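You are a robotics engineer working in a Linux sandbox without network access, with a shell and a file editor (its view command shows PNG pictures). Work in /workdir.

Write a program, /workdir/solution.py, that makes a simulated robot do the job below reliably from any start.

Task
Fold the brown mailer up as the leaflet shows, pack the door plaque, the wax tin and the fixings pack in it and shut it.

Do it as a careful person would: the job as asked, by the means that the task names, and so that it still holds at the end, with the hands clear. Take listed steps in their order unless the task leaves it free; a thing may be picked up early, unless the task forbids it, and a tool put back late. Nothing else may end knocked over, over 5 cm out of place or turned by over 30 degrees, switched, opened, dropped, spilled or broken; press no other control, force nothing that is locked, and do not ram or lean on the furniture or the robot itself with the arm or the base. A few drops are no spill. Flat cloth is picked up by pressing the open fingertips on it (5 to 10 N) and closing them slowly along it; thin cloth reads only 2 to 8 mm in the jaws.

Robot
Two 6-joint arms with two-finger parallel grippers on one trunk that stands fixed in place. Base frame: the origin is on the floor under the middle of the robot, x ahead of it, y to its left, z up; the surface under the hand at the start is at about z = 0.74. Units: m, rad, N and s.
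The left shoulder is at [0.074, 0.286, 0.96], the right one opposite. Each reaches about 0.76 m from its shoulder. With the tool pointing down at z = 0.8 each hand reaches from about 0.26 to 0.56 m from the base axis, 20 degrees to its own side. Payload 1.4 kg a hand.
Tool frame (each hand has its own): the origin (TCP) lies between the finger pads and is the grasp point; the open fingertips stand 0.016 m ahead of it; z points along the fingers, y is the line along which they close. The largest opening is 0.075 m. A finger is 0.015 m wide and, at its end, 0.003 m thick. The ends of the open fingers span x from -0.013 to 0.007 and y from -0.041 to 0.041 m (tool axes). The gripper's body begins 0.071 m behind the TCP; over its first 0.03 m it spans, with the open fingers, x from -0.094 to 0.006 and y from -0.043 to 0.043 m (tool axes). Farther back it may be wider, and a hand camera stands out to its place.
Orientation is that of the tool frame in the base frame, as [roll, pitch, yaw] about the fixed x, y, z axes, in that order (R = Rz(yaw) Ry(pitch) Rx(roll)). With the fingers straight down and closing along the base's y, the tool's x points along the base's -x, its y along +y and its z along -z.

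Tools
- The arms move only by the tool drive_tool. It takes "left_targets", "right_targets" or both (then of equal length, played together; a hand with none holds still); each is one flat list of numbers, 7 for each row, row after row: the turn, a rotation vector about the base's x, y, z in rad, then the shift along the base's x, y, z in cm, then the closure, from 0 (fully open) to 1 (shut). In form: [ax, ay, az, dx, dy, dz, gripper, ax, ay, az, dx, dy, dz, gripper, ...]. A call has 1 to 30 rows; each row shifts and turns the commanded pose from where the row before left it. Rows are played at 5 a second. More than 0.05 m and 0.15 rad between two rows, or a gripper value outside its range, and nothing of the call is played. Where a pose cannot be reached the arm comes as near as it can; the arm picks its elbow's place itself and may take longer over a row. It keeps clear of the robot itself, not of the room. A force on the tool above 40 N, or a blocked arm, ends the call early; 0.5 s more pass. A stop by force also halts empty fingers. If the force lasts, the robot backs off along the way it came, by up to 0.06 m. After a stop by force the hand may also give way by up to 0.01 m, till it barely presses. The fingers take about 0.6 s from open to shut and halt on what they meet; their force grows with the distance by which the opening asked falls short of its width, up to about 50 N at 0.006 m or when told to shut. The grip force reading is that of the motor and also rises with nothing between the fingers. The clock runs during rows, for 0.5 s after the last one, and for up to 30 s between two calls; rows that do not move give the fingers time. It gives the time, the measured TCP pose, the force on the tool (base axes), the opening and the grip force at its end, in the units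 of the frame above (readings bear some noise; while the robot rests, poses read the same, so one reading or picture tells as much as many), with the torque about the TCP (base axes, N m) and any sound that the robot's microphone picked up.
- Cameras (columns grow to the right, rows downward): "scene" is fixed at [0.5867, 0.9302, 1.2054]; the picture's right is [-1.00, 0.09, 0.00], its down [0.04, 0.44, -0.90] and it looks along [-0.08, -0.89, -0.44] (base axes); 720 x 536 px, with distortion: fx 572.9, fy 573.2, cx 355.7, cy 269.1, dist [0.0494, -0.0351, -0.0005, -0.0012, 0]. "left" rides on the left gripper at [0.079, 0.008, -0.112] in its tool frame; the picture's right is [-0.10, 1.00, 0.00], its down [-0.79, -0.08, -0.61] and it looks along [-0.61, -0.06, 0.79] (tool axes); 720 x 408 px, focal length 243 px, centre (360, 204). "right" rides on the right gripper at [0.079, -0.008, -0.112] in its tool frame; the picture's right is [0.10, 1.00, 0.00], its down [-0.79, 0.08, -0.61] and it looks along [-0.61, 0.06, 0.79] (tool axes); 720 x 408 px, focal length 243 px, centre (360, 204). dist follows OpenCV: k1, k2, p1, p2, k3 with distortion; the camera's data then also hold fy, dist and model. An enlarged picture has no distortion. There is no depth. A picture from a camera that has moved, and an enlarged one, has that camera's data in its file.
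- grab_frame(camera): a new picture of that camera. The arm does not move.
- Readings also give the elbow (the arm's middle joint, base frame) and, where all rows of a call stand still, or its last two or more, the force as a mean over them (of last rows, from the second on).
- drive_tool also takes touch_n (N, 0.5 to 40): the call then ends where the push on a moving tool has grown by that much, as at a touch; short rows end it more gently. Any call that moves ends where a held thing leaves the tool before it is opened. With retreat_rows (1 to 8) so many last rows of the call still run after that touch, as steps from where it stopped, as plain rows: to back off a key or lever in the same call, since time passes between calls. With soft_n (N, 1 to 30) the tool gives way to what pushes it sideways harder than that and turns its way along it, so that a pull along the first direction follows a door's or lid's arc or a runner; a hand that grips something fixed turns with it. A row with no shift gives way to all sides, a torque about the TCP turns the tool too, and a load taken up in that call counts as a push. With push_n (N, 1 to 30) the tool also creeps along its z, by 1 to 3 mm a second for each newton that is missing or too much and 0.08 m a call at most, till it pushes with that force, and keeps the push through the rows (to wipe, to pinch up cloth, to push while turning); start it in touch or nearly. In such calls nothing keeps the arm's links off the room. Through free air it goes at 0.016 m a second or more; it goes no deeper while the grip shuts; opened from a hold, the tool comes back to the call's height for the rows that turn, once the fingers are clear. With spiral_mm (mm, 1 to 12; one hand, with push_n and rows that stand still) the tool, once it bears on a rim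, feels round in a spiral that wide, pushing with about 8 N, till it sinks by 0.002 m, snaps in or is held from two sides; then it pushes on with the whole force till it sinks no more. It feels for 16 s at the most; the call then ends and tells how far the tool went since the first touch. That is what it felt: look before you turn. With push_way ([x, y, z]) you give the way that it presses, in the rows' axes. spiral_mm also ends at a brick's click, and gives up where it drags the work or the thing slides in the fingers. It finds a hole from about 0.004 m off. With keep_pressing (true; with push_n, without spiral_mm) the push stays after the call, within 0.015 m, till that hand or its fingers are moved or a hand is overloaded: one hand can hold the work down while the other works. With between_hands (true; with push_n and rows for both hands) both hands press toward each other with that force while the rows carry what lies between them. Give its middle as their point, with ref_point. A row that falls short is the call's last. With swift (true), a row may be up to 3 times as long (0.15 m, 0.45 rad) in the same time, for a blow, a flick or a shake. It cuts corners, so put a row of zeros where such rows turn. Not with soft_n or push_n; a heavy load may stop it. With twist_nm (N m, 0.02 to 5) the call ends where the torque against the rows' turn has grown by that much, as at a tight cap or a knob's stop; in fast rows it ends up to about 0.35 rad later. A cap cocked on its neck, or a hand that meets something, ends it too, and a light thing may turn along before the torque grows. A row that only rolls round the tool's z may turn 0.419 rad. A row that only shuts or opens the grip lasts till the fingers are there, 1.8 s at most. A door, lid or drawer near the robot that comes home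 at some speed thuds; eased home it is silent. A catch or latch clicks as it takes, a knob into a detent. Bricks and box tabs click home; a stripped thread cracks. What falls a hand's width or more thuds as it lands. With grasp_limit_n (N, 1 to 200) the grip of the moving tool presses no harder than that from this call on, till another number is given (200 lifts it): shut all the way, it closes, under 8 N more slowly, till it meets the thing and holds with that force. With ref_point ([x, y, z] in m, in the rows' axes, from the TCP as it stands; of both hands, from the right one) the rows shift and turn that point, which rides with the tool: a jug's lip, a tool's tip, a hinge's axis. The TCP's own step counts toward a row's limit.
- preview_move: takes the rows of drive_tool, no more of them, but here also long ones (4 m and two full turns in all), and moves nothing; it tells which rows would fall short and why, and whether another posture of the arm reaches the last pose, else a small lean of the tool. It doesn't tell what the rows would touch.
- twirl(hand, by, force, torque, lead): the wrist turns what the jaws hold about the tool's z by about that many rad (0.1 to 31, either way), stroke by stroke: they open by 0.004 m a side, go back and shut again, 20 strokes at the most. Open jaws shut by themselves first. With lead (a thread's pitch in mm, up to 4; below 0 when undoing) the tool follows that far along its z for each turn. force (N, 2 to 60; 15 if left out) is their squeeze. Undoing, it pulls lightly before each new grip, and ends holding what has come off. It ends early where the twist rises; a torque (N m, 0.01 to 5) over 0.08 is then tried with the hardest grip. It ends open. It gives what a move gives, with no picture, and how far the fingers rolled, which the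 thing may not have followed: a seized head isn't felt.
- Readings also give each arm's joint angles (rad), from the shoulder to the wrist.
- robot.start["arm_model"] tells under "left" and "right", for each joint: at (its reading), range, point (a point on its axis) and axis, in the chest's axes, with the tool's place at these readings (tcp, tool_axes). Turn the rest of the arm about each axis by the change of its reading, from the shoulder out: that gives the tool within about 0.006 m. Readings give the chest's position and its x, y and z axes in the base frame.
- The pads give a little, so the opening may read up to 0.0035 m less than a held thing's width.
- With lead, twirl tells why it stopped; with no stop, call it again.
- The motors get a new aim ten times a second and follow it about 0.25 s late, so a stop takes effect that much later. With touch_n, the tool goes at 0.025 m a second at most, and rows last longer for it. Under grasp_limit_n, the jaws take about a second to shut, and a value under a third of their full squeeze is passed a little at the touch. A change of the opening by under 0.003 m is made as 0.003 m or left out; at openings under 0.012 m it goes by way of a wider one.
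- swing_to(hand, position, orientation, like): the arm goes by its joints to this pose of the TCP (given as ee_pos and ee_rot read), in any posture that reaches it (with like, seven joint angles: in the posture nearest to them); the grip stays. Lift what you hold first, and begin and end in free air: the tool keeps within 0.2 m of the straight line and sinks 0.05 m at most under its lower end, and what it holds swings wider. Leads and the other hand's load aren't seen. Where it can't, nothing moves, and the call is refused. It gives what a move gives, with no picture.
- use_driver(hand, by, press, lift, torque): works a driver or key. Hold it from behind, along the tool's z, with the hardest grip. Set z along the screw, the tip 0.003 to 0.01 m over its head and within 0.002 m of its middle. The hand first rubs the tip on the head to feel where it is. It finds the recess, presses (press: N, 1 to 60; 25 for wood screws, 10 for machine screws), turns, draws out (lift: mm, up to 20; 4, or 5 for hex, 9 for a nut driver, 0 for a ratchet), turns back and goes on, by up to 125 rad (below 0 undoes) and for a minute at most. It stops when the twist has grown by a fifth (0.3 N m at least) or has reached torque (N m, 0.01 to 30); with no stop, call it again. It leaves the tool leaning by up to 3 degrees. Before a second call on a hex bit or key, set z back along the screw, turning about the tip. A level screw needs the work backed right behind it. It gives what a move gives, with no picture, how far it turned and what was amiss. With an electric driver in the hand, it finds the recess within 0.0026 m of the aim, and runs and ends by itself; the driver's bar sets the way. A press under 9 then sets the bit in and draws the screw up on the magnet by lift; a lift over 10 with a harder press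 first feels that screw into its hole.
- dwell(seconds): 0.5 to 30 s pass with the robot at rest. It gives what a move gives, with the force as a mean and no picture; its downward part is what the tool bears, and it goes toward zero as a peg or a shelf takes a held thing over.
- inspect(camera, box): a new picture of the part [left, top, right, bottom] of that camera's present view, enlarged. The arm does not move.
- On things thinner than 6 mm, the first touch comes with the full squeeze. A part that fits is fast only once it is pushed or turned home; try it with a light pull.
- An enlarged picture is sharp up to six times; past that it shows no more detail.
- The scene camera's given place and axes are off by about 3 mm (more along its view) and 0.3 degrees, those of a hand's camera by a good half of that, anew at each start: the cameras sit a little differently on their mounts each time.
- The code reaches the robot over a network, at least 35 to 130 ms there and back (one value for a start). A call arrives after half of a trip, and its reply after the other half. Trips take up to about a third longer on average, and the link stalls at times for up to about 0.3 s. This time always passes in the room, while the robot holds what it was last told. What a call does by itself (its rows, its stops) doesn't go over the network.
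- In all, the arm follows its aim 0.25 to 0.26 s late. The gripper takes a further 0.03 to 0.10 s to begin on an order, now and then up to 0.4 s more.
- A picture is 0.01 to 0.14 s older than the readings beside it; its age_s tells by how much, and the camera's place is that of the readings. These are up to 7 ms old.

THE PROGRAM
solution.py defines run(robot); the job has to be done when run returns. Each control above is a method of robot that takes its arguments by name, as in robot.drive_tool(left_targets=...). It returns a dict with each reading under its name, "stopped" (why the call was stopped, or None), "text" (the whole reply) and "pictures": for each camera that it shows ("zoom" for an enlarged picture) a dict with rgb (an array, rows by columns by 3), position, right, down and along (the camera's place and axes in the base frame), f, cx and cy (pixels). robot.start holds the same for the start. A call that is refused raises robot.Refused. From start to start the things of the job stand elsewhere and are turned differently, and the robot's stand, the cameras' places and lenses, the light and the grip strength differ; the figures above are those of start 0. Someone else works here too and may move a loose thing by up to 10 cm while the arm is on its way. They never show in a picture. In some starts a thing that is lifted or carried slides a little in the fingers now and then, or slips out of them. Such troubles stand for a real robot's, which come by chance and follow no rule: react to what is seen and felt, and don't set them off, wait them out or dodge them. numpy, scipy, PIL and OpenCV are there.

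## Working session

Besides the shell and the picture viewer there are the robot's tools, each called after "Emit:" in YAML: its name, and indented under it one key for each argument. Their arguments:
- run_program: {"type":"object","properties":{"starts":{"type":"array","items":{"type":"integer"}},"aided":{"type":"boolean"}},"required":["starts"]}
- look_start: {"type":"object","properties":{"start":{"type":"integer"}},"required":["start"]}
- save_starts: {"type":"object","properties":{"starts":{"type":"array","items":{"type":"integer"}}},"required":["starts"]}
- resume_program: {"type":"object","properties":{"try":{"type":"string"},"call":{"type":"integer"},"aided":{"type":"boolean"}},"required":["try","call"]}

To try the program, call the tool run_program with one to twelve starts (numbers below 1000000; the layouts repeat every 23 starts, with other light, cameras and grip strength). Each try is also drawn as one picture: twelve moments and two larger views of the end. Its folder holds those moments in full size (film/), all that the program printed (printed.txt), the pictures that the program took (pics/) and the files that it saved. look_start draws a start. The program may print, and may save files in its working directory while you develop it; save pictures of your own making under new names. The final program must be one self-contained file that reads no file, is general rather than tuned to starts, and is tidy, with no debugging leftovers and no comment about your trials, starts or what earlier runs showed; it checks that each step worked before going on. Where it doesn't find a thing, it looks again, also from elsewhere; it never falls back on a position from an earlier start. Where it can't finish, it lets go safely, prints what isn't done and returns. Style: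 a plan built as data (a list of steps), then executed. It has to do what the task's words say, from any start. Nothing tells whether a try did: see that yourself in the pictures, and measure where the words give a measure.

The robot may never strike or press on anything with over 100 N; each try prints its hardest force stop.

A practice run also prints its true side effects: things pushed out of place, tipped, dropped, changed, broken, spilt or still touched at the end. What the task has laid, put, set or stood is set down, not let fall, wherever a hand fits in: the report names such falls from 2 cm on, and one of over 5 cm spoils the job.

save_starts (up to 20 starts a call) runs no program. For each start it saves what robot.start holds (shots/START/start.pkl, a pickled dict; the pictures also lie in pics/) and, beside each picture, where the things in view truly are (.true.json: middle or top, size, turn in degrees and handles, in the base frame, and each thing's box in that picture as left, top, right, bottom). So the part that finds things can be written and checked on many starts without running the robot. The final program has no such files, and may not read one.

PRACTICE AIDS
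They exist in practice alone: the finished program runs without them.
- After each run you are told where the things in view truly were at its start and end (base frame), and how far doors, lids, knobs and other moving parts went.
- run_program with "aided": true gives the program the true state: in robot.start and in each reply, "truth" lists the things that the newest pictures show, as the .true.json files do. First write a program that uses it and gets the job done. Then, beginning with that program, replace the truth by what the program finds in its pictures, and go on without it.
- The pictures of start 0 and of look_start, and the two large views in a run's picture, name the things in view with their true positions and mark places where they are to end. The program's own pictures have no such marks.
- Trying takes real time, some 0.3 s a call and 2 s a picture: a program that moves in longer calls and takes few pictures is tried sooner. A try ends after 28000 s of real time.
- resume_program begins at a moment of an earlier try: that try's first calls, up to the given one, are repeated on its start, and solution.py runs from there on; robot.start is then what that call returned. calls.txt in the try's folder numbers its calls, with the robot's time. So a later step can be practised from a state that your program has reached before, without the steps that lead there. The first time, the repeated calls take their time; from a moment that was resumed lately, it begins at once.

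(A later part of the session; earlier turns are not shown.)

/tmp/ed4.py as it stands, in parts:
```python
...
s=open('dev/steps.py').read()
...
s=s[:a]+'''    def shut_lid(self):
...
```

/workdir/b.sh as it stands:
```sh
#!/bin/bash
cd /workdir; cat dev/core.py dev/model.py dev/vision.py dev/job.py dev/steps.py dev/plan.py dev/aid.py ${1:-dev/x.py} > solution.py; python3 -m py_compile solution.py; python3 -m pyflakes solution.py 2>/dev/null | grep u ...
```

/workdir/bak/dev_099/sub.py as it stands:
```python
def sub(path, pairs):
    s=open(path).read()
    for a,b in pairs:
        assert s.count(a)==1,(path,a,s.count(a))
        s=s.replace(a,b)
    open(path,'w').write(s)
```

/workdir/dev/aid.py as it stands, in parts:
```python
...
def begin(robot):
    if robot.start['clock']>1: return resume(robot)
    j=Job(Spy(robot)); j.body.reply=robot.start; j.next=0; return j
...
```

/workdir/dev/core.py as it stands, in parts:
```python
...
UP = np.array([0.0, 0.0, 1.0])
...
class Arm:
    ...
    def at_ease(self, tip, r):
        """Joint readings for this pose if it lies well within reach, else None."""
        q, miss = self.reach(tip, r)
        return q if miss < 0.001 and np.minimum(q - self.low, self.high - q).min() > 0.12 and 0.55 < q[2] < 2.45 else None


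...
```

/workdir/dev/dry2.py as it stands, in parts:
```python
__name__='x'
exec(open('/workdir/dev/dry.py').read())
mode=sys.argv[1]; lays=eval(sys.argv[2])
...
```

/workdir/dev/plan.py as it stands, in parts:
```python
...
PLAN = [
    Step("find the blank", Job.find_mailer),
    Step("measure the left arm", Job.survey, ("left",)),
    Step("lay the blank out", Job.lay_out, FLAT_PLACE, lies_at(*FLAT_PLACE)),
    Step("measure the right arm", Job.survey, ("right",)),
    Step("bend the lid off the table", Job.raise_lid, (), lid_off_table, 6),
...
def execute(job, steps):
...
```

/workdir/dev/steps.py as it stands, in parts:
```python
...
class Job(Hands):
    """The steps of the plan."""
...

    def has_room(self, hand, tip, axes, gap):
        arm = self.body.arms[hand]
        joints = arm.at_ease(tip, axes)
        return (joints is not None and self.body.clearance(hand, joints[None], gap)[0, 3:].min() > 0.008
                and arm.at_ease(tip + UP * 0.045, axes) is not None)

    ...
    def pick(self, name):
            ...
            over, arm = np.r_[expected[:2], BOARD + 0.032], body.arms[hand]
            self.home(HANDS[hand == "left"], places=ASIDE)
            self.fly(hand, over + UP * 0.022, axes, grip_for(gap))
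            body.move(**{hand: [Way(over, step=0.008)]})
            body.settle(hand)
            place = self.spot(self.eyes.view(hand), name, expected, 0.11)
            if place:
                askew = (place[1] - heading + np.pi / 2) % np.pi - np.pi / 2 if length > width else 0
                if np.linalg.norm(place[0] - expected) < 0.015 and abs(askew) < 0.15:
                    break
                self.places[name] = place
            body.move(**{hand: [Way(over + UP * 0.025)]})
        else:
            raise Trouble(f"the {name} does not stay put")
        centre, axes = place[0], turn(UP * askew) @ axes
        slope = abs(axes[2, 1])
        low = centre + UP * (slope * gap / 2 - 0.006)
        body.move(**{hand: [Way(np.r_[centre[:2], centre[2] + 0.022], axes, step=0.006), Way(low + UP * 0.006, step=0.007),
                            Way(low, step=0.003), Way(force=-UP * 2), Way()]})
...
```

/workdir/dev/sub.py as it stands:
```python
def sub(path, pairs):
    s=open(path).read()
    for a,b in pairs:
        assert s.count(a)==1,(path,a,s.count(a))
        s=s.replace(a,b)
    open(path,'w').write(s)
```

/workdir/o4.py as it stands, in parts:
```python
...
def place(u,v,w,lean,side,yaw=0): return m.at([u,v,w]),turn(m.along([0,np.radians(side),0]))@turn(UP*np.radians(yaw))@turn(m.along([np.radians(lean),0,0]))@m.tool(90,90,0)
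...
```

Emit:
run_program:
  starts: [306,305,42]
  aided: true

```text
start 306: the program ran to its end; ended at 1162 s after 611 calls; force stops 0; side effects: none; picture: runs/101_start306/film.png
truly, at the start (base frame, m): brown mailer middle [0.293, 0.131, 0.741], turned -103.0 degrees; door plaque middle [0.227, -0.204, 0.765], turned -93.0 degrees; brown mailer inside top [0.297, 0.131, 0.743], turned -103.0 degrees; wax tin middle [0.306, -0.212, 0.765], turned -96.0 degrees; fixings pack middle [0.386, -0.22, 0.765], turned -101.0 degrees; brown mailer back wall middle [0.394, 0.108, 0.741], turned to -0.0 degrees (shut 90.0, open 0.0); brown mailer front wall middle [0.193, 0.155, 0.741], turned to 0.0 degrees (shut 90.0, open 0.0); brown mailer right outer wall middle [0.26, -0.01, 0.741], turned to 0.0 degrees (shut 90.0, open 0.0); brown mailer left outer wall middle [0.326, 0.273, 0.741], turned to 0.0 degrees (shut 90.0, open 0.0); brown mailer right back ear middle [0.362, -0.023, 0.741], turned to 0.0 degrees (shut 90.0, open 0.0); brown mailer left back ear middle [0.423, 0.24, 0.741], turned to 0.0 degrees (shut 90.0, open 0.0); order board middle [0.306, -0.212, 0.748], turned -96.0 degrees; brown mailer right front ear middle [0.163, 0.023, 0.741], turned to -0.0 degrees (shut 90.0, open 0.0); brown mailer lid middle [0.492, 0.085, 0.741], turned to 0.0 degrees (shut 90.0, open 0.0); brown mailer left front ear middle [0.225, 0.286, 0.741], turned to -0.0 degrees (shut 90.0, open 0.0); brown mailer right wall top middle [0.251, -0.049, 0.741], turned to 0.0 degrees (shut 90.0, open 0.0)
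truly, at the end (base frame, m): brown mailer middle [0.377, 0.138, 0.741], turned -97.0 degrees; order board middle [0.306, -0.212, 0.748], turned -96.0 degrees; brown mailer left wall top middle [0.389, 0.243, 0.815], turned to 81.4 degrees (shut 90.0, open 0.0); brown mailer left front ear middle [0.352, 0.247, 0.777], turned to 89.6 degrees (shut 90.0, open 0.0); brown mailer right wall top middle [0.364, 0.034, 0.815], turned to 83.2 degrees (shut 90.0, open 0.0); brown mailer left outer wall middle [0.389, 0.246, 0.778], turned to 89.7 degrees (shut 90.0, open 0.0); brown mailer left inner wall middle [0.388, 0.239, 0.78], turned to 97.9 degrees (shut 90.0, open 0.0); brown mailer left lid wing middle [0.388, 0.234, 0.785], turned to 91.9 degrees (shut 90.0, open 0.0); brown mailer right outer wall middle [0.364, 0.031, 0.778], turned to 89.7 degrees (shut 90.0, open 0.0); brown mailer right front ear middle [0.328, 0.038, 0.777], turned to 89.6 degrees (shut 90.0, open 0.0); brown mailer right inner wall middle [0.365, 0.038, 0.779], turned to 96.2 degrees (shut 90.0, open 0.0); brown mailer lid middle [0.377, 0.138, 0.812], turned to 91.0 degrees (shut 90.0, open 0.0); brown mailer front wall middle [0.31, 0.146, 0.778], turned to 89.3 degrees (shut 90.0, open 0.0); brown mailer tuck flap middle [0.313, 0.146, 0.777], turned to 88.7 degrees (shut 90.0, open 0.0); brown mailer back wall middle [0.442, 0.131, 0.778], turned to 91.0 degrees (shut 90.0, open 0.0)
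truly, parts that move: brown mailer back wall turns from 90 (shut) to 0 (open) degrees: -0 at the start, -0 to 147.4 on the way, 91 at the end; brown mailer front wall turns from 90 (shut) to 0 (open) degrees: 0 at the start, 0 to 132.8 on the way, 89.3 at the end; brown mailer right outer wall turns from 90 (shut) to 0 (open) degrees: 0 at the start, 0 to 90.3 on the way, 89.7 at the end; brown mailer left outer wall turns from 90 (shut) to 0 (open) degrees: 0 at the start, 0 to 90.3 on the way, 89.7 at the end; brown mailer right back ear turns from 90 (shut) to 0 (open) degrees: 0 at the start, -28.9 to 146.9 on the way, 89.6 at the end; brown mailer left back ear turns from 90 (shut) to 0 (open) degrees: 0 at the start, -28.9 to 142 on the way, 89.6 at the end; brown mailer right front ear turns from 90 (shut) to 0 (open) degrees: -0 at the start, -0 to 146.3 on the way, 89.6 at the end; brown mailer lid turns from 90 (shut) to 0 (open) degrees: 0 at the start, -17.1 to 91 on the way, 91 at the end
The mailer is folded, packed and shut.

start 305: the program ran to its end; ended at 1091 s after 590 calls; force stops 0; side effects: none; picture: runs/101_start305/film.png
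truly, at the start (base frame, m): brown mailer middle [0.349, 0.086, 0.741], turned -67.0 degrees; door plaque middle [0.39, -0.305, 0.765], turned 88.0 degrees; brown mailer inside top [0.352, 0.087, 0.743], turned -67.0 degrees; wax tin middle [0.31, -0.299, 0.765], turned 85.0 degrees; fixings pack middle [0.23, -0.292, 0.765], turned 80.0 degrees; order board middle [0.31, -0.299, 0.748], turned 85.0 degrees; brown mailer front wall middle [0.254, 0.045, 0.741], turned to 0.0 degrees (shut 90.0, open 0.0); brown mailer right front ear middle [0.308, -0.078, 0.741], turned to -0.0 degrees (shut 90.0, open 0.0); brown mailer left front ear middle [0.202, 0.17, 0.741], turned to -0.0 degrees (shut 90.0, open 0.0); brown mailer right outer wall middle [0.406, -0.048, 0.741], turned to 0.0 degrees (shut 90.0, open 0.0); brown mailer right inner wall middle [0.437, -0.12, 0.741], turned to 0.0 degrees (shut 90.0, open 0.0); brown mailer left outer wall middle [0.292, 0.219, 0.741], turned to 0.0 degrees (shut 90.0, open 0.0); brown mailer back wall middle [0.444, 0.126, 0.741], turned to -0.0 degrees (shut 90.0, open 0.0); brown mailer right wall top middle [0.421, -0.084, 0.741], turned to 0.0 degrees (shut 90.0, open 0.0); brown mailer left wall top middle [0.276, 0.256, 0.741], turned to 0.0 degrees (shut 90.0, open 0.0); brown mailer right back ear middle [0.495, 0.001, 0.741], turned to 0.0 degrees (shut 90.0, open 0.0)
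truly, at the end (base frame, m): brown mailer middle [0.376, 0.135, 0.741], turned -97.0 degrees; order board middle [0.31, -0.299, 0.748], turned 85.0 degrees; brown mailer left wall top middle [0.389, 0.24, 0.815], turned to 80.9 degrees (shut 90.0, open 0.0); brown mailer left front ear middle [0.352, 0.244, 0.777], turned to 89.6 degrees (shut 90.0, open 0.0); brown mailer right wall top middle [0.364, 0.031, 0.815], turned to 82.5 degrees (shut 90.0, open 0.0); brown mailer left outer wall middle [0.389, 0.243, 0.778], turned to 89.7 degrees (shut 90.0, open 0.0); brown mailer left inner wall middle [0.388, 0.236, 0.78], turned to 98.5 degrees (shut 90.0, open 0.0); brown mailer left lid wing middle [0.388, 0.231, 0.785], turned to 90.8 degrees (shut 90.0, open 0.0); brown mailer right outer wall middle [0.364, 0.028, 0.778], turned to 89.7 degrees (shut 90.0, open 0.0); brown mailer right inner wall middle [0.364, 0.035, 0.779], turned to 96.9 degrees (shut 90.0, open 0.0); brown mailer lid middle [0.376, 0.135, 0.812], turned to 91.0 degrees (shut 90.0, open 0.0); brown mailer front wall middle [0.31, 0.143, 0.778], turned to 89.3 degrees (shut 90.0, open 0.0); brown mailer tuck flap middle [0.313, 0.143, 0.777], turned to 88.7 degrees (shut 90.0, open 0.0); brown mailer back wall middle [0.442, 0.128, 0.778], turned to 91.0 degrees (shut 90.0, open 0.0)
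truly, parts that move: brown mailer front wall turns from 90 (shut) to 0 (open) degrees: 0 at the start, 0 to 133.9 on the way, 89.3 at the end; brown mailer right front ear turns from 90 (shut) to 0 (open) degrees: -0 at the start, -0 to 145.7 on the way, 89.6 at the end; brown mailer left front ear turns from 90 (shut) to 0 (open) degrees: -0 at the start, -0 to 138.8 on the way, 89.6 at the end; brown mailer right outer wall turns from 90 (shut) to 0 (open) degrees: 0 at the start, 0 to 90 on the way, 89.7 at the end; brown mailer right inner wall turns from 90 (shut) to 0 (open) degrees: 0 at the start, 0 to 104.3 on the way, 96.9 at the end; brown mailer left outer wall turns from 90 (shut) to 0 (open) degrees: 0 at the start, 0 to 90.3 on the way, 89.7 at the end; brown mailer back wall turns from 90 (shut) to 0 (open) degrees: -0 at the start, -0 to 147.8 on the way, 91 at the end; brown mailer right wall top turns from 90 (shut) to 0 (open) degrees: 0 at the start, 0 to 98.2 on the way, 82.5 at the end
The mailer is folded, packed and shut.

start 42: the program ran to its end; ended at 1096 s after 611 calls; force stops 0; side effects: none; picture: runs/101_start42/film.png
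truly, at the start (base frame, m): brown mailer middle [0.319, 0.259, 0.741], turned -91.0 degrees; door plaque middle [0.225, -0.096, 0.765], turned -77.0 degrees; brown mailer inside top [0.323, 0.259, 0.743], turned -91.0 degrees; wax tin middle [0.304, -0.082, 0.765], turned -80.0 degrees; fixings pack middle [0.382, -0.067, 0.765], turned -85.0 degrees; order board middle [0.304, -0.082, 0.748], turned -80.0 degrees; brown mailer right inner wall middle [0.314, 0.035, 0.741], turned to 0.0 degrees (shut 90.0, open 0.0); brown mailer back wall middle [0.422, 0.257, 0.741], turned to -0.0 degrees (shut 90.0, open 0.0); brown mailer front wall middle [0.216, 0.261, 0.741], turned to 0.0 degrees (shut 90.0, open 0.0); brown mailer right wall top middle [0.315, 0.074, 0.741], turned to 0.0 degrees (shut 90.0, open 0.0); brown mailer left outer wall middle [0.322, 0.404, 0.741], turned to 0.0 degrees (shut 90.0, open 0.0); brown mailer left back ear middle [0.423, 0.392, 0.741], turned to 0.0 degrees (shut 90.0, open 0.0); brown mailer right outer wall middle [0.316, 0.114, 0.741], turned to 0.0 degrees (shut 90.0, open 0.0); brown mailer left front ear middle [0.22, 0.396, 0.741], turned to -0.0 degrees (shut 90.0, open 0.0); brown mailer left wall top middle [0.323, 0.444, 0.741], turned to 0.0 degrees (shut 90.0, open 0.0); brown mailer right back ear middle [0.418, 0.122, 0.741], turned to 0.0 degrees (shut 90.0, open 0.0)
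truly, at the end (base frame, m): brown mailer middle [0.372, 0.139, 0.741], turned -96.0 degrees; order board middle [0.304, -0.082, 0.748], turned -80.0 degrees; brown mailer left wall top middle [0.384, 0.244, 0.815], turned to 80.4 degrees (shut 90.0, open 0.0); brown mailer right wall top middle [0.361, 0.035, 0.815], turned to 81.3 degrees (shut 90.0, open 0.0); brown mailer left outer wall middle [0.384, 0.247, 0.778], turned to 89.7 degrees (shut 90.0, open 0.0); brown mailer left inner wall middle [0.384, 0.24, 0.78], turned to 98.9 degrees (shut 90.0, open 0.0); brown mailer left lid wing middle [0.384, 0.235, 0.785], turned to 91.0 degrees (shut 90.0, open 0.0); brown mailer right outer wall middle [0.361, 0.032, 0.778], turned to 89.7 degrees (shut 90.0, open 0.0); brown mailer right front ear middle [0.324, 0.039, 0.777], turned to 89.6 degrees (shut 90.0, open 0.0); brown mailer right inner wall middle [0.361, 0.039, 0.78], turned to 98.0 degrees (shut 90.0, open 0.0); blue t-shirt middle [0.56, -0.407, 0.751], its own corners (two of the hem, then the upper outer ends) [[0.515, -0.25, 0.749], [0.607, -0.249, 0.75], [0.66, -0.352, 0.75], [0.459, -0.352, 0.75]], the middle of its top edge [0.56, -0.224, 0.742], 29% lying open; brown mailer lid middle [0.373, 0.139, 0.812], turned to 91.0 degrees (shut 90.0, open 0.0); brown mailer front wall middle [0.306, 0.147, 0.778], turned to 89.3 degrees (shut 90.0, open 0.0); brown mailer tuck flap middle [0.309, 0.146, 0.777], turned to 88.7 degrees (shut 90.0, open 0.0); brown mailer back wall middle [0.438, 0.132, 0.778], turned to 91.0 degrees (shut 90.0, open 0.0)
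truly, parts that move: brown mailer right inner wall turns from 90 (shut) to 0 (open) degrees: 0 at the start, 0 to 110.9 on the way, 98 at the end; brown mailer back wall turns from 90 (shut) to 0 (open) degrees: -0 at the start, -0 to 147.2 on the way, 91 at the end; brown mailer front wall turns from 90 (shut) to 0 (open) degrees: 0 at the start, 0 to 125.4 on the way, 89.3 at the end; brown mailer right wall top turns from 90 (shut) to 0 (open) degrees: 0 at the start, 0 to 98.2 on the way, 81.3 at the end; brown mailer left outer wall turns from 90 (shut) to 0 (open) degrees: 0 at the start, 0 to 90.3 on the way, 89.7 at the end; brown mailer left back ear turns from 90 (shut) to 0 (open) degrees: 0 at the start, -27.9 to 140.3 on the way, 89.6 at the end; brown mailer right outer wall turns from 90 (shut) to 0 (open) degrees: 0 at the start, 0 to 90 on the way, 89.7 at the end; brown mailer left front ear turns from 90 (shut) to 0 (open) degrees: -0 at the start, -0 to 142.4 on the way, 89.6 at the end
The mailer is folded, packed and shut.
```

```bash
cd /workdir; python3 sum.py 101; for s in 306 305 42; do echo "--- $s"; sed -n '/== pack the door/,/== set the box/p' runs/101_start$s/log.txt | grep -v "^   see\|^   !" | sed 's/|.*|//' | cut -c1-130; done
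```

```text
42 (L19) t1087 low0.64 The mailer is folded, packed and shut.
305 (L6) t1082 low0.6 The mailer is folded, packed and shut.
306 (L7) t1152 low0.62 The mailer is folded, packed and shut.
--- 306
== pack the door plaque 
   thing#428 door plaque 0.66 [235,-202,765] err [8,2,0] 0
   thing#428 wax tin 0.98 [307,-210,765] err [1,2,0] -84
   thing#428 fixings pack 0.75 [387,-221,765] err [1,-1,0] -1
grasp door plaque right 87 -4 6.0 0.07200000000000001
   thing#434 door plaque 0.86 [225,-201,765] err [-2,3,0] 0
#435 t851 board R[377,-163,21] e[0,-2,0] F[1,1,4] gap72.4/0N  392,174,-90.8  
#437 t855 grasp R[377,-163,20] e[0,-2,-1] F[-1,1,3] gap50.5/12N  392,174,-90.8  
extra 6
#440 t863 over R[-57,4,107] e[1,2,-5] F[2,-1,-1] gap50.5/12N  392,174,-91.0  
      door plaque  [-53,2,110] 257 tilt 35
overhang 0.84 0.0
#447 t872 down R[-57,5,13] e[2,3,8] F[1,0,6] gap49.6/16N  392,174,-90.8  
      door plaque  [-54,3,18] 270 tilt 18
   thing#449 door plaque 0.59 [403,233,751] err [7,1,0] 0
#449 t875 free R[-58,-1,94] e[1,-4,-6] F[-2,1,-1] gap57.6/0N  392,174,-91.0  
      door plaque  [-58,3,10] 270 tilt 0
SAVED 449
== pack the wax tin 
grasp wax tin right 90 28 2.0 0.07200000000000001
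   thing#462 wax tin 0.78 [307,-209,765] err [1,3,0] -84
#463 t896 board R[385,-83,22] e[0,-3,4] F[1,-2,9] gap71.4/0N  392,174,-90.8  
#465 t900 grasp R[384,-82,23] e[0,-2,0] F[1,-1,0] gap48.6/17N  392,174,-90.8  
extra 0
#468 t908 over R[5,2,109] e[2,-1,-3] F[4,-1,-1] gap48.6/16N  392,174,-91.0  
      door plaque  [-58,3,10] 270 tilt 0
      wax tin  [8,2,113] 265 tilt 11
overhang 0.86 -6.0
#473 t914 down R[10,7,5] e[7,-2,0] F[2,-1,5] gap48.6/16N  392,174,-90.8  
      door plaque  [-58,3,10] 270 tilt 0
      wax tin  [11,9,10] 264 tilt 0
   thing#475 wax tin 0.99 [402,162,751] err [1,-1,0] 7
#475 t918 free R[2,0,98] e[0,-3,-2] F[-3,2,1] gap57.8/0N  392,173,-90.5  
      door plaque  [-59,3,10] 270 tilt 0
      wax tin  [10,9,10] 264 tilt 0
SAVED 475
== pack the fixings pack 
grasp fixings pack right 78 28 -4.0 0.064
   thing#486 fixings pack 0.84 [385,-222,765] err [-1,-2,0] 0
#487 t935 board R[395,-6,22] e[0,-3,3] F[0,0,6] gap63.6/0N  392,173,-90.5  
#489 t938 grasp R[393,-4,23] e[-2,0,1] F[-1,1,0] gap41.4/9N  392,173,-90.5  
extra 0
#492 t946 over R[62,5,110] e[1,2,-2] F[2,-1,-2] gap41.4/10N  392,173,-91.0  
      door plaque  [-59,3,10] 270 tilt 0
      wax tin  [10,9,10] 264 tilt 0
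      fixings pack  [63,7,113] 270 tilt 5
overhang 0.75 -6.0
#497 t953 down R[62,8,9] e[1,0,4] F[2,0,7] gap41.4/9N  392,173,-90.5  
      door plaque  [-59,3,10] 270 tilt 0
      wax tin  [11,9,10] 264 tilt 0
      fixings pack  [63,12,12] 270 tilt 5
   thing#499 fixings pack 0.88 [402,108,751] err [-1,0,0] 0
#499 t956 free R[57,4,97] e[-1,0,-3] F[-3,1,1] gap50.5/0N  390,170,-90.0  
      door plaque  [-59,5,10] 270 tilt 0
      wax tin  [0,12,10] 265 tilt 0
      fixings pack  [62,13,10] 270 tilt 0
SAVED 499
== set the box straight 
--- 305
== pack the door plaque 
   thing#404 door plaque 0.56 [396,-303,765] err [6,2,0] 2
   thing#404 wax tin 0.92 [316,-295,765] err [6,4,0] -85
   thing#404 fixings pack 0.72 [238,-287,765] err [8,5,0] 0
grasp door plaque right 90 28 6.0 0.07200000000000001
   thing#409 door plaque 0.75 [394,-309,765] err [4,-4,0] 1
#410 t772 board R[479,9,23] e[1,0,2] F[0,0,6] gap72.3/0N  389,169,-90.5  
#412 t774 grasp R[479,10,24] e[1,0,0] F[0,0,1] gap50.1/10N  389,169,-90.5  
extra 4
#415 t784 over R[-62,5,109] e[-1,-1,-3] F[0,-1,0] gap49.5/14N  389,169,-91.0  
      door plaque  [-59,8,109] 91 tilt 21
overhang 0.51 -9.6
#422 t792 down R[-58,8,13] e[1,-1,8] F[2,-2,7] gap49.5/14N  395,171,-91.6  
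      door plaque  [-54,14,16] 91 tilt 14
   thing#424 door plaque 0.58 [412,232,751] err [1,6,0] 1
#424 t795 free R[-59,0,95] e[0,0,-5] F[-3,2,1] gap57.6/0N  395,171,-91.0  
      door plaque  [-55,15,10] 90 tilt 0
SAVED 424
== pack the wax tin 
grasp wax tin right 90 28 2.0 0.07200000000000001
   thing#434 wax tin 0.98 [315,-294,765] err [5,5,0] -85
#435 t812 board R[466,-67,21] e[0,-1,3] F[2,-2,6] gap72.0/0N  395,171,-91.6  
#437 t814 grasp R[466,-68,22] e[0,-1,0] F[-1,0,-1] gap48.9/14N  395,171,-91.6  
extra 0
#440 t824 over R[3,8,109] e[4,1,-3] F[-1,0,0] gap48.9/14N  395,171,-91.0  
      door plaque  [-55,15,10] 90 tilt 0
      wax tin  [8,1,113] 86 tilt 12
overhang 0.92 -5.6
#447 t832 down R[1,11,5] e[2,-1,0] F[0,0,5] gap48.9/14N  395,171,-91.6  
      door plaque  [-55,14,10] 91 tilt 0
      wax tin  [6,8,11] 86 tilt 1
   thing#449 wax tin 0.98 [409,167,751] err [6,2,0] 6
#449 t835 free R[-1,7,97] e[0,0,-3] F[-3,2,1] gap57.9/0N  395,171,-91.3  
      door plaque  [-55,15,10] 90 tilt 0
      wax tin  [6,8,10] 85 tilt 0
SAVED 449
== pack the fixings pack 
grasp fixings pack left 260 36 -4.0 0.064
   thing#465 fixings pack 0.87 [234,-295,765] err [4,-3,0] 1
#466 t865 board L[470,-151,22] e[2,1,3] F[-2,0,5] gap63.9/0N  395,171,-91.0  
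#468 t868 grasp L[469,-151,26] e[0,2,3] F[-3,0,0] gap41.1/13N  395,171,-91.0  
extra 0
#471 t876 over L[58,6,112] e[0,-1,0] F[0,0,1] gap41.1/12N  395,171,-91.0  
      door plaque  [-55,15,10] 90 tilt 0
      wax tin  [6,8,10] 85 tilt 0
      fixings pack  [64,-3,113] 268 tilt 9
overhang 0.76 -7.4
#475 t881 down L[57,11,10] e[2,1,5] F[0,-2,10] gap41.1/13N  399,169,-90.5  
      door plaque  [-56,14,10] 91 tilt 0
      wax tin  [6,8,10] 86 tilt 0
      fixings pack  [64,3,12] 270 tilt 5
   thing#477 fixings pack 0.86 [402,108,751] err [2,4,0] -1
#477 t884 free L[53,5,100] e[0,2,0] F[0,0,-1] gap50.1/0N  398,166,-90.0  
      door plaque  [-56,14,10] 91 tilt 0
      wax tin  [4,8,10] 85 tilt 0
      fixings pack  [62,2,10] 268 tilt 0
SAVED 477
== set the box straight 
--- 42
== pack the door plaque 
   thing#419 door plaque 0.61 [235,-92,765] err [10,4,0] 0
   thing#419 wax tin 0.97 [307,-80,765] err [3,2,0] 80
   thing#419 fixings pack 0.74 [386,-68,765] err [4,-1,0] 2
grasp door plaque right 103 28 6.0 0.07200000000000001
   thing#427 door plaque 0.81 [226,-91,765] err [1,5,0] 1
#428 t794 board R[269,-165,23] e[2,-1,2] F[2,-1,9] gap72.0/0N  391,176,-90.0  
#430 t796 grasp R[268,-164,23] e[1,1,0] F[1,1,2] gap50.1/12N  391,176,-90.0  
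extra 4
#433 t804 over R[-56,4,108] e[2,-3,-4] F[0,2,1] gap50.1/12N  391,176,-90.0  
      door plaque  [-54,2,110] -89 tilt 15
overhang 0.65 -1.0
#440 t812 down R[-55,8,10] e[3,0,5] F[4,-2,7] gap50.1/12N  391,176,-89.5  
      door plaque  [-53,5,14] -90 tilt 10
   thing#442 door plaque 0.66 [410,234,751] err [13,1,0] 1
#442 t815 free R[-58,4,94] e[0,-3,-6] F[-3,1,1] gap58.2/0N  391,176,-90.0  
      door plaque  [-57,6,10] -90 tilt 0
SAVED 442
== pack the wax tin 
grasp wax tin right 90 28 2.0 0.07200000000000001
   thing#452 wax tin 0.98 [306,-78,765] err [2,4,0] 80
#453 t832 board R[256,-87,20] e[1,-2,1] F[2,-2,11] gap71.4/0N  391,176,-90.0  
#455 t836 grasp R[255,-87,21] e[1,-1,0] F[0,1,0] gap48.6/16N  391,176,-90.0  
extra 0
#458 t843 over R[6,3,107] e[3,-4,-5] F[3,-2,-1] gap48.6/17N  391,176,-90.0  
      door plaque  [-57,6,10] -90 tilt 0
      wax tin  [7,0,110] -79 tilt 11
overhang 0.95 -3.8
#465 t851 down R[5,11,6] e[2,0,1] F[0,-1,6] gap48.6/15N  391,176,-89.7  
      door plaque  [-57,6,10] -90 tilt 0
      wax tin  [7,9,10] -79 tilt 1
   thing#467 wax tin 0.98 [407,169,751] err [7,0,0] -11
#467 t854 free R[2,6,97] e[-1,-1,-3] F[-3,2,0] gap57.6/0N  392,176,-89.7  
      door plaque  [-57,5,10] -89 tilt 0
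      wax tin  [7,8,10] -79 tilt 0
SAVED 467
== pack the fixings pack 
grasp fixings pack right 97 28 -4.0 0.064
   thing#477 fixings pack 0.77 [383,-70,765] err [1,-3,0] 1
#478 t870 board R[247,-8,21] e[2,0,1] F[0,0,5] gap64.5/0N  392,176,-90.0  
#480 t872 grasp R[248,-10,21] e[3,-2,0] F[0,0,0] gap41.4/15N  392,176,-90.0  
extra 0
#483 t880 over R[63,6,109] e[2,-1,-3] F[2,-1,0] gap41.4/14N  392,176,-90.0  
      door plaque  [-57,5,10] -89 tilt 0
      wax tin  [7,8,10] -79 tilt 0
      fixings pack  [63,9,112] -90 tilt 5
overhang 0.73 -1.0
#490 t888 down R[61,8,7] e[1,0,2] F[2,1,4] gap41.4/15N  391,175,-89.5  
      door plaque  [-58,7,10] -90 tilt 0
      wax tin  [7,9,10] -80 tilt 0
      fixings pack  [62,14,12] 268 tilt 4
   thing#492 fixings pack 0.87 [408,111,751] err [2,0,0] 0
#492 t890 free R[57,6,96] e[-1,-1,-4] F[-2,0,0] gap50.4/0N  390,173,-88.0  
      door plaque  [-57,8,10] -91 tilt 0
      wax tin  [1,10,10] -80 tilt 0
      fixings pack  [63,14,10] -92 tilt 0
SAVED 492
== set the box straight 
```

```bash
cd /workdir && cat > /tmp/ed.py <<'EOF'
import sys; sys.path.insert(0,'/workdir/dev')
from sub import sub
sub('/workdir/dev/steps.py',[
('''    def has_room(self, hand, tip, axes, gap):
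''','''    def has_room(self, hand, tip, axes, gap, margin=0.008):
'''),
('''[0, 3:].min() > 0.008
                and arm.at_ease(tip + UP''','''[0, 3:].min() > margin
                and arm.at_ease(tip + UP'''),
('''                if np.linalg.norm(place[0] - expected) < 0.015 and abs(askew) < 0.15:
                    break
''','''                moved = np.linalg.norm(place[0] - expected)
                if abs(askew) < 0.15 and (moved < 0.005 or moved < 0.015 and self.has_room(hand, place[0], axes, gap, 0.003)):
                    break
''')])
EOF
python3 /tmp/ed.py; sed -n '/def pick/,/def put/p' dev/steps.py; grep -B1 "== pack the door" runs/101_start306/log.txt runs/101_start42/log.txt
cat > dev/e15.py <<'EOF'
_g=Job.grasp_of
def _forced(j,name,*a,seen=set()):
    r=_g(j,name,*a)
    if name!='wax tin' and name not in seen: seen.add(name); return None
    return r
Job.grasp_of=_forced
def run(robot):
    j=begin(robot); execute(j,[s for s in PLAN[j.next:] if s.action==Job.pack])
EOF
./b.sh dev/e15.py
```

```text
    def pick(self, name):
        """Look at the thing again from just above it, since it may have been moved, then take it."""
        body, (length, width) = self.body, THINGS[name][:2]
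        for _ in range(6):
            if name not in self.places:
                self.locate(name)
            expected, heading = self.places.pop(name)
            if self.in_box(expected):
                return self.packed.add(name)
            grasp = self.grasp_of(name, expected, heading)
            if not grasp:
                self.draw_out(name, expected)
                continue
            hand, axes, gap = grasp
            over, arm = np.r_[expected[:2], BOARD + 0.032], body.arms[hand]
            self.home(HANDS[hand == "left"], places=ASIDE)
            self.fly(hand, over + UP * 0.022, axes, grip_for(gap))
            body.move(**{hand: [Way(over, step=0.008)]})
            body.settle(hand)
            place = self.spot(self.eyes.view(hand), name, expected, 0.11)
            if place:
                askew = (place[1] - heading + np.pi / 2) % np.pi - np.pi / 2 if length > width else 0
                moved = np.linalg.norm(place[0] - expected)
                if abs(askew) < 0.15 and (moved < 0.005 or moved < 0.015 and self.has_room(hand, place[0], axes, gap, 0.003)):
                    break
                self.places[name] = place
            body.move(**{hand: [Way(over + UP * 0.025)]})
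        else:
            raise Trouble(f"the {name} does not stay put")
        centre, axes = place[0], turn(UP * askew) @ axes
        slope = abs(axes[2, 1])
        low = centre + UP * (slope * gap / 2 - 0.006)
        body.move(**{hand: [Way(np.r_[centre[:2], centre[2] + 0.022], axes, step=0.006), Way(low + UP * 0.006, step=0.007),
                            Way(low, step=0.003), Way(force=-UP * 2), Way()]})
        self.note("board", hand)
        floor = arm.pose()[0][2] - low[2] + centre[2] - 0.006 - 0.002
        eased = np.r_[centre[:2], arm.pose()[0][2] + 0.001]
        body.move(**{hand: [Way(eased, force=np.zeros(3)), Way(eased - UP * slope * (gap - width) / 2, grip=1)]}, squeeze=14)
        body.wait(0.5)
        self.note("grasp", hand)
        if abs(arm.gap - width) > 0.007:
            raise Trouble(f"the {name} is not in the hand")
        along = axes.T @ unit(cross(axes[:, 1], UP))
        arm.load = [(*along * k, width * 400) for k in np.linspace(-1, 1, 4) * (length - width * 0.7) * 500]
        arm.busy = ("thing", name, *arm.pose()[:2], floor)
        body.move(**{hand: [Way(centre + UP * 0.05)]})

    def put(self, hand, name):
runs/101_start306/log.txt-SAVED 416
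runs/101_start306/log.txt:== pack the door plaque 
--
runs/101_start42/log.txt-SAVED 407
runs/101_start42/log.txt:== pack the door plaque 
```

Emit:
resume_program:
  try: "101_start306"
  call: 416
  aided: true

```text
start 306: the program ran to its end; ended at 1155 s after 216 calls; force stops 0; side effects: none; picture: runs/102_start306/film.png
truly, at the start (base frame, m): brown mailer middle [0.293, 0.131, 0.741], turned -103.0 degrees; door plaque middle [0.227, -0.204, 0.765], turned -93.0 degrees; brown mailer inside top [0.297, 0.131, 0.743], turned -103.0 degrees; wax tin middle [0.306, -0.212, 0.765], turned -96.0 degrees; fixings pack middle [0.386, -0.22, 0.765], turned -101.0 degrees; brown mailer back wall middle [0.394, 0.108, 0.741], turned to -0.0 degrees (shut 90.0, open 0.0); brown mailer front wall middle [0.193, 0.155, 0.741], turned to 0.0 degrees (shut 90.0, open 0.0); brown mailer right outer wall middle [0.26, -0.01, 0.741], turned to 0.0 degrees (shut 90.0, open 0.0); brown mailer left outer wall middle [0.326, 0.273, 0.741], turned to 0.0 degrees (shut 90.0, open 0.0); brown mailer right back ear middle [0.362, -0.023, 0.741], turned to 0.0 degrees (shut 90.0, open 0.0); brown mailer left back ear middle [0.423, 0.24, 0.741], turned to 0.0 degrees (shut 90.0, open 0.0); order board middle [0.306, -0.212, 0.748], turned -96.0 degrees; brown mailer right front ear middle [0.163, 0.023, 0.741], turned to -0.0 degrees (shut 90.0, open 0.0); brown mailer lid middle [0.492, 0.085, 0.741], turned to 0.0 degrees (shut 90.0, open 0.0); brown mailer left front ear middle [0.225, 0.286, 0.741], turned to -0.0 degrees (shut 90.0, open 0.0); brown mailer right wall top middle [0.251, -0.049, 0.741], turned to 0.0 degrees (shut 90.0,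 open 0.0)
truly, at the end (base frame, m): brown mailer middle [0.392, 0.174, 0.741], turned -91.0 degrees; door plaque middle [0.247, -0.205, 0.765], turned -96.0 degrees; brown mailer inside top [0.396, 0.174, 0.743], turned -91.0 degrees; wax tin middle [0.296, -0.213, 0.765], turned -105.0 degrees; fixings pack middle [0.386, -0.221, 0.765], turned -101.0 degrees; order board middle [0.306, -0.212, 0.748], turned -96.0 degrees; brown mailer left lid wing middle [0.462, 0.298, 0.88], turned to 0.0 degrees (shut 90.0, open 0.0); brown mailer left wall top middle [0.393, 0.279, 0.815], turned to 81.4 degrees (shut 90.0, open 0.0); brown mailer left outer wall middle [0.393, 0.282, 0.778], turned to 89.7 degrees (shut 90.0, open 0.0); brown mailer left inner wall middle [0.393, 0.275, 0.78], turned to 98.0 degrees (shut 90.0, open 0.0); brown mailer left back ear middle [0.43, 0.279, 0.777], turned to 89.6 degrees (shut 90.0, open 0.0); brown mailer right lid wing middle [0.459, 0.048, 0.88], turned to 0.0 degrees (shut 90.0, open 0.0); brown mailer right wall top middle [0.39, 0.069, 0.815], turned to 83.2 degrees (shut 90.0, open 0.0); brown mailer tuck flap middle [0.462, 0.173, 0.977], turned to 0.1 degrees (shut 90.0, open 0.0); brown mailer right front ear middle [0.353, 0.069, 0.777], turned to 89.6 degrees (shut 90.0, open 0.0); brown mailer lid middle [0.46, 0.173, 0.879], turned to 0.3 degrees (shut 90.0, open 0.0)
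truly, parts that move: brown mailer back wall turns from 90 (shut) to 0 (open) degrees: -0 at the start, -0 to 147.4 on the way, 88.9 at the end; brown mailer front wall turns from 90 (shut) to 0 (open) degrees: 0 at the start, 0 to 132.8 on the way, 88.9 at the end; brown mailer right outer wall turns from 90 (shut) to 0 (open) degrees: 0 at the start, 0 to 90.3 on the way, 89.7 at the end; brown mailer left outer wall turns from 90 (shut) to 0 (open) degrees: 0 at the start, 0 to 90.3 on the way, 89.7 at the end; brown mailer right back ear turns from 90 (shut) to 0 (open) degrees: 0 at the start, -28.9 to 146.9 on the way, 89.6 at the end; brown mailer left back ear turns from 90 (shut) to 0 (open) degrees: 0 at the start, -28.9 to 142 on the way, 89.6 at the end; brown mailer right front ear turns from 90 (shut) to 0 (open) degrees: -0 at the start, -0 to 146.3 on the way, 89.6 at the end; brown mailer lid turns from 90 (shut) to 0 (open) degrees: 0 at the start, -17.1 to 28.1 on the way, 0.3 at the end
Trouble while trying to pack the door plaque: the door plaque is not in the hand
Trouble while trying to pack the door plaque: the door plaque is not in the hand
Trouble while trying to pack the door plaque: the door plaque is not in the hand
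Trouble while trying to pack the door plaque: the door plaque is not in the hand
Trouble while trying to pack the door plaque: the door plaque is not in the hand
Not done: pack the door plaque; pack the wax tin; pack the fixings pack
```

```bash
cd /workdir && grep -v "^   see\|^   !" runs/102_start306/log.txt | sed 's/|.*|//' | cut -c1-130 | head -60
```

```text
FROM 101_start306/state416.pkl
== pack the door plaque 
   thing#428 door plaque 0.66 [235,-202,765] err [8,2,0] 0
   thing#428 wax tin 0.95 [307,-210,765] err [1,2,0] -84
   thing#428 fixings pack 0.76 [387,-220,765] err [1,0,0] 3
grasp door plaque right 87 -4 6.0 0.07200000000000001
draw door plaque left 258 20
   thing#441 door plaque 0.65 [257,-204,765] err [8,1,0] 0
grasp door plaque left 264 28 6.0 0.07200000000000001
   thing#450 door plaque 0.74 [251,-197,765] err [2,8,0] 0
grasp door plaque right 84 4 6.0 0.07200000000000001
   thing#461 door plaque 0.88 [249,-200,765] err [0,5,0] 0
#462 t917 board R[378,-142,36] e[2,-4,14] F[-3,-5,24] gap70.9/0N  392,174,-90.8  
#464 t920 grasp R[375,-137,36] e[-1,1,1] F[0,0,1] gap35.2/0N  392,174,-90.8  
TROUBLE the door plaque is not in the hand
== pack the door plaque 1
   thing#479 door plaque 0.61 [256,-206,765] err [7,-1,0] 0
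grasp door plaque left 264 36 6.0 0.07200000000000001
   thing#490 door plaque 0.62 [249,-204,765] err [0,1,0] -1
grasp door plaque right 83 4 6.0 0.07200000000000001
   thing#500 door plaque 0.85 [249,-201,765] err [0,4,0] 0
#501 t984 board R[380,-140,35] e[2,-2,14] F[-1,-4,22] gap71.4/0N  392,174,-90.8  
#503 t987 grasp R[374,-138,36] e[-3,0,1] F[1,0,1] gap38.6/0N  392,174,-90.8  
TROUBLE the door plaque is not in the hand
== pack the door plaque 2
   thing#518 door plaque 0.64 [256,-201,765] err [7,4,0] 0
grasp door plaque right 84 12 6.0 0.07200000000000001
   thing#526 door plaque 0.82 [249,-203,765] err [0,2,0] 0
grasp door plaque right 84 4 6.0 0.07200000000000001
   thing#535 door plaque 0.85 [249,-200,765] err [0,5,0] 0
#536 t1029 board R[379,-140,36] e[2,-1,14] F[-1,-4,24] gap71.8/0N  392,174,-90.8  
#538 t1032 grasp R[374,-139,36] e[-3,-1,0] F[0,-1,1] gap35.9/0N  392,174,-90.8  
TROUBLE the door plaque is not in the hand
== pack the door plaque 3
   thing#553 door plaque 0.59 [242,-195,765] err [-7,10,0] 0
grasp door plaque right 84 4 6.0 0.07200000000000001
   thing#560 door plaque 0.80 [249,-201,765] err [0,4,0] 0
grasp door plaque right 84 4 6.0 0.07200000000000001
   thing#566 door plaque 0.83 [249,-211,765] err [0,-6,0] 0
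grasp door plaque right 84 4 6.0 0.07200000000000001
   thing#574 door plaque 0.84 [249,-203,765] err [0,2,0] 0
grasp door plaque right 84 4 6.0 0.07200000000000001
   thing#583 door plaque 0.85 [249,-201,765] err [0,4,0] 0
#584 t1085 board R[379,-140,36] e[2,-2,15] F[-1,-3,23] gap71.6/0N  392,174,-90.8  
#586 t1088 grasp R[375,-139,36] e[-2,-1,1] F[0,1,0] gap39.0/0N  392,174,-90.8  
TROUBLE the door plaque is not in the hand
== pack the door plaque 4
   thing#603 door plaque 0.63 [250,-207,765] err [1,-2,0] 0
grasp door plaque right 84 4 6.0 0.07200000000000001
   thing#613 door plaque 0.84 [248,-201,765] err [-1,4,0] 0
grasp door plaque right 84 4 6.0 0.07200000000000001
   thing#621 door plaque 0.85 [248,-201,765] err [-1,4,0] 0
#622 t1141 board R[379,-142,36] e[2,-3,14] F[-2,-4,23] gap71.2/0N  392,174,-90.8  
#624 t1144 grasp R[375,-140,36] e[-2,0,1] F[0,-1,0] gap35.3/0N  392,174,-90.8  
TROUBLE the door plaque is not in the hand
GAVE UP pack the door plaque
```

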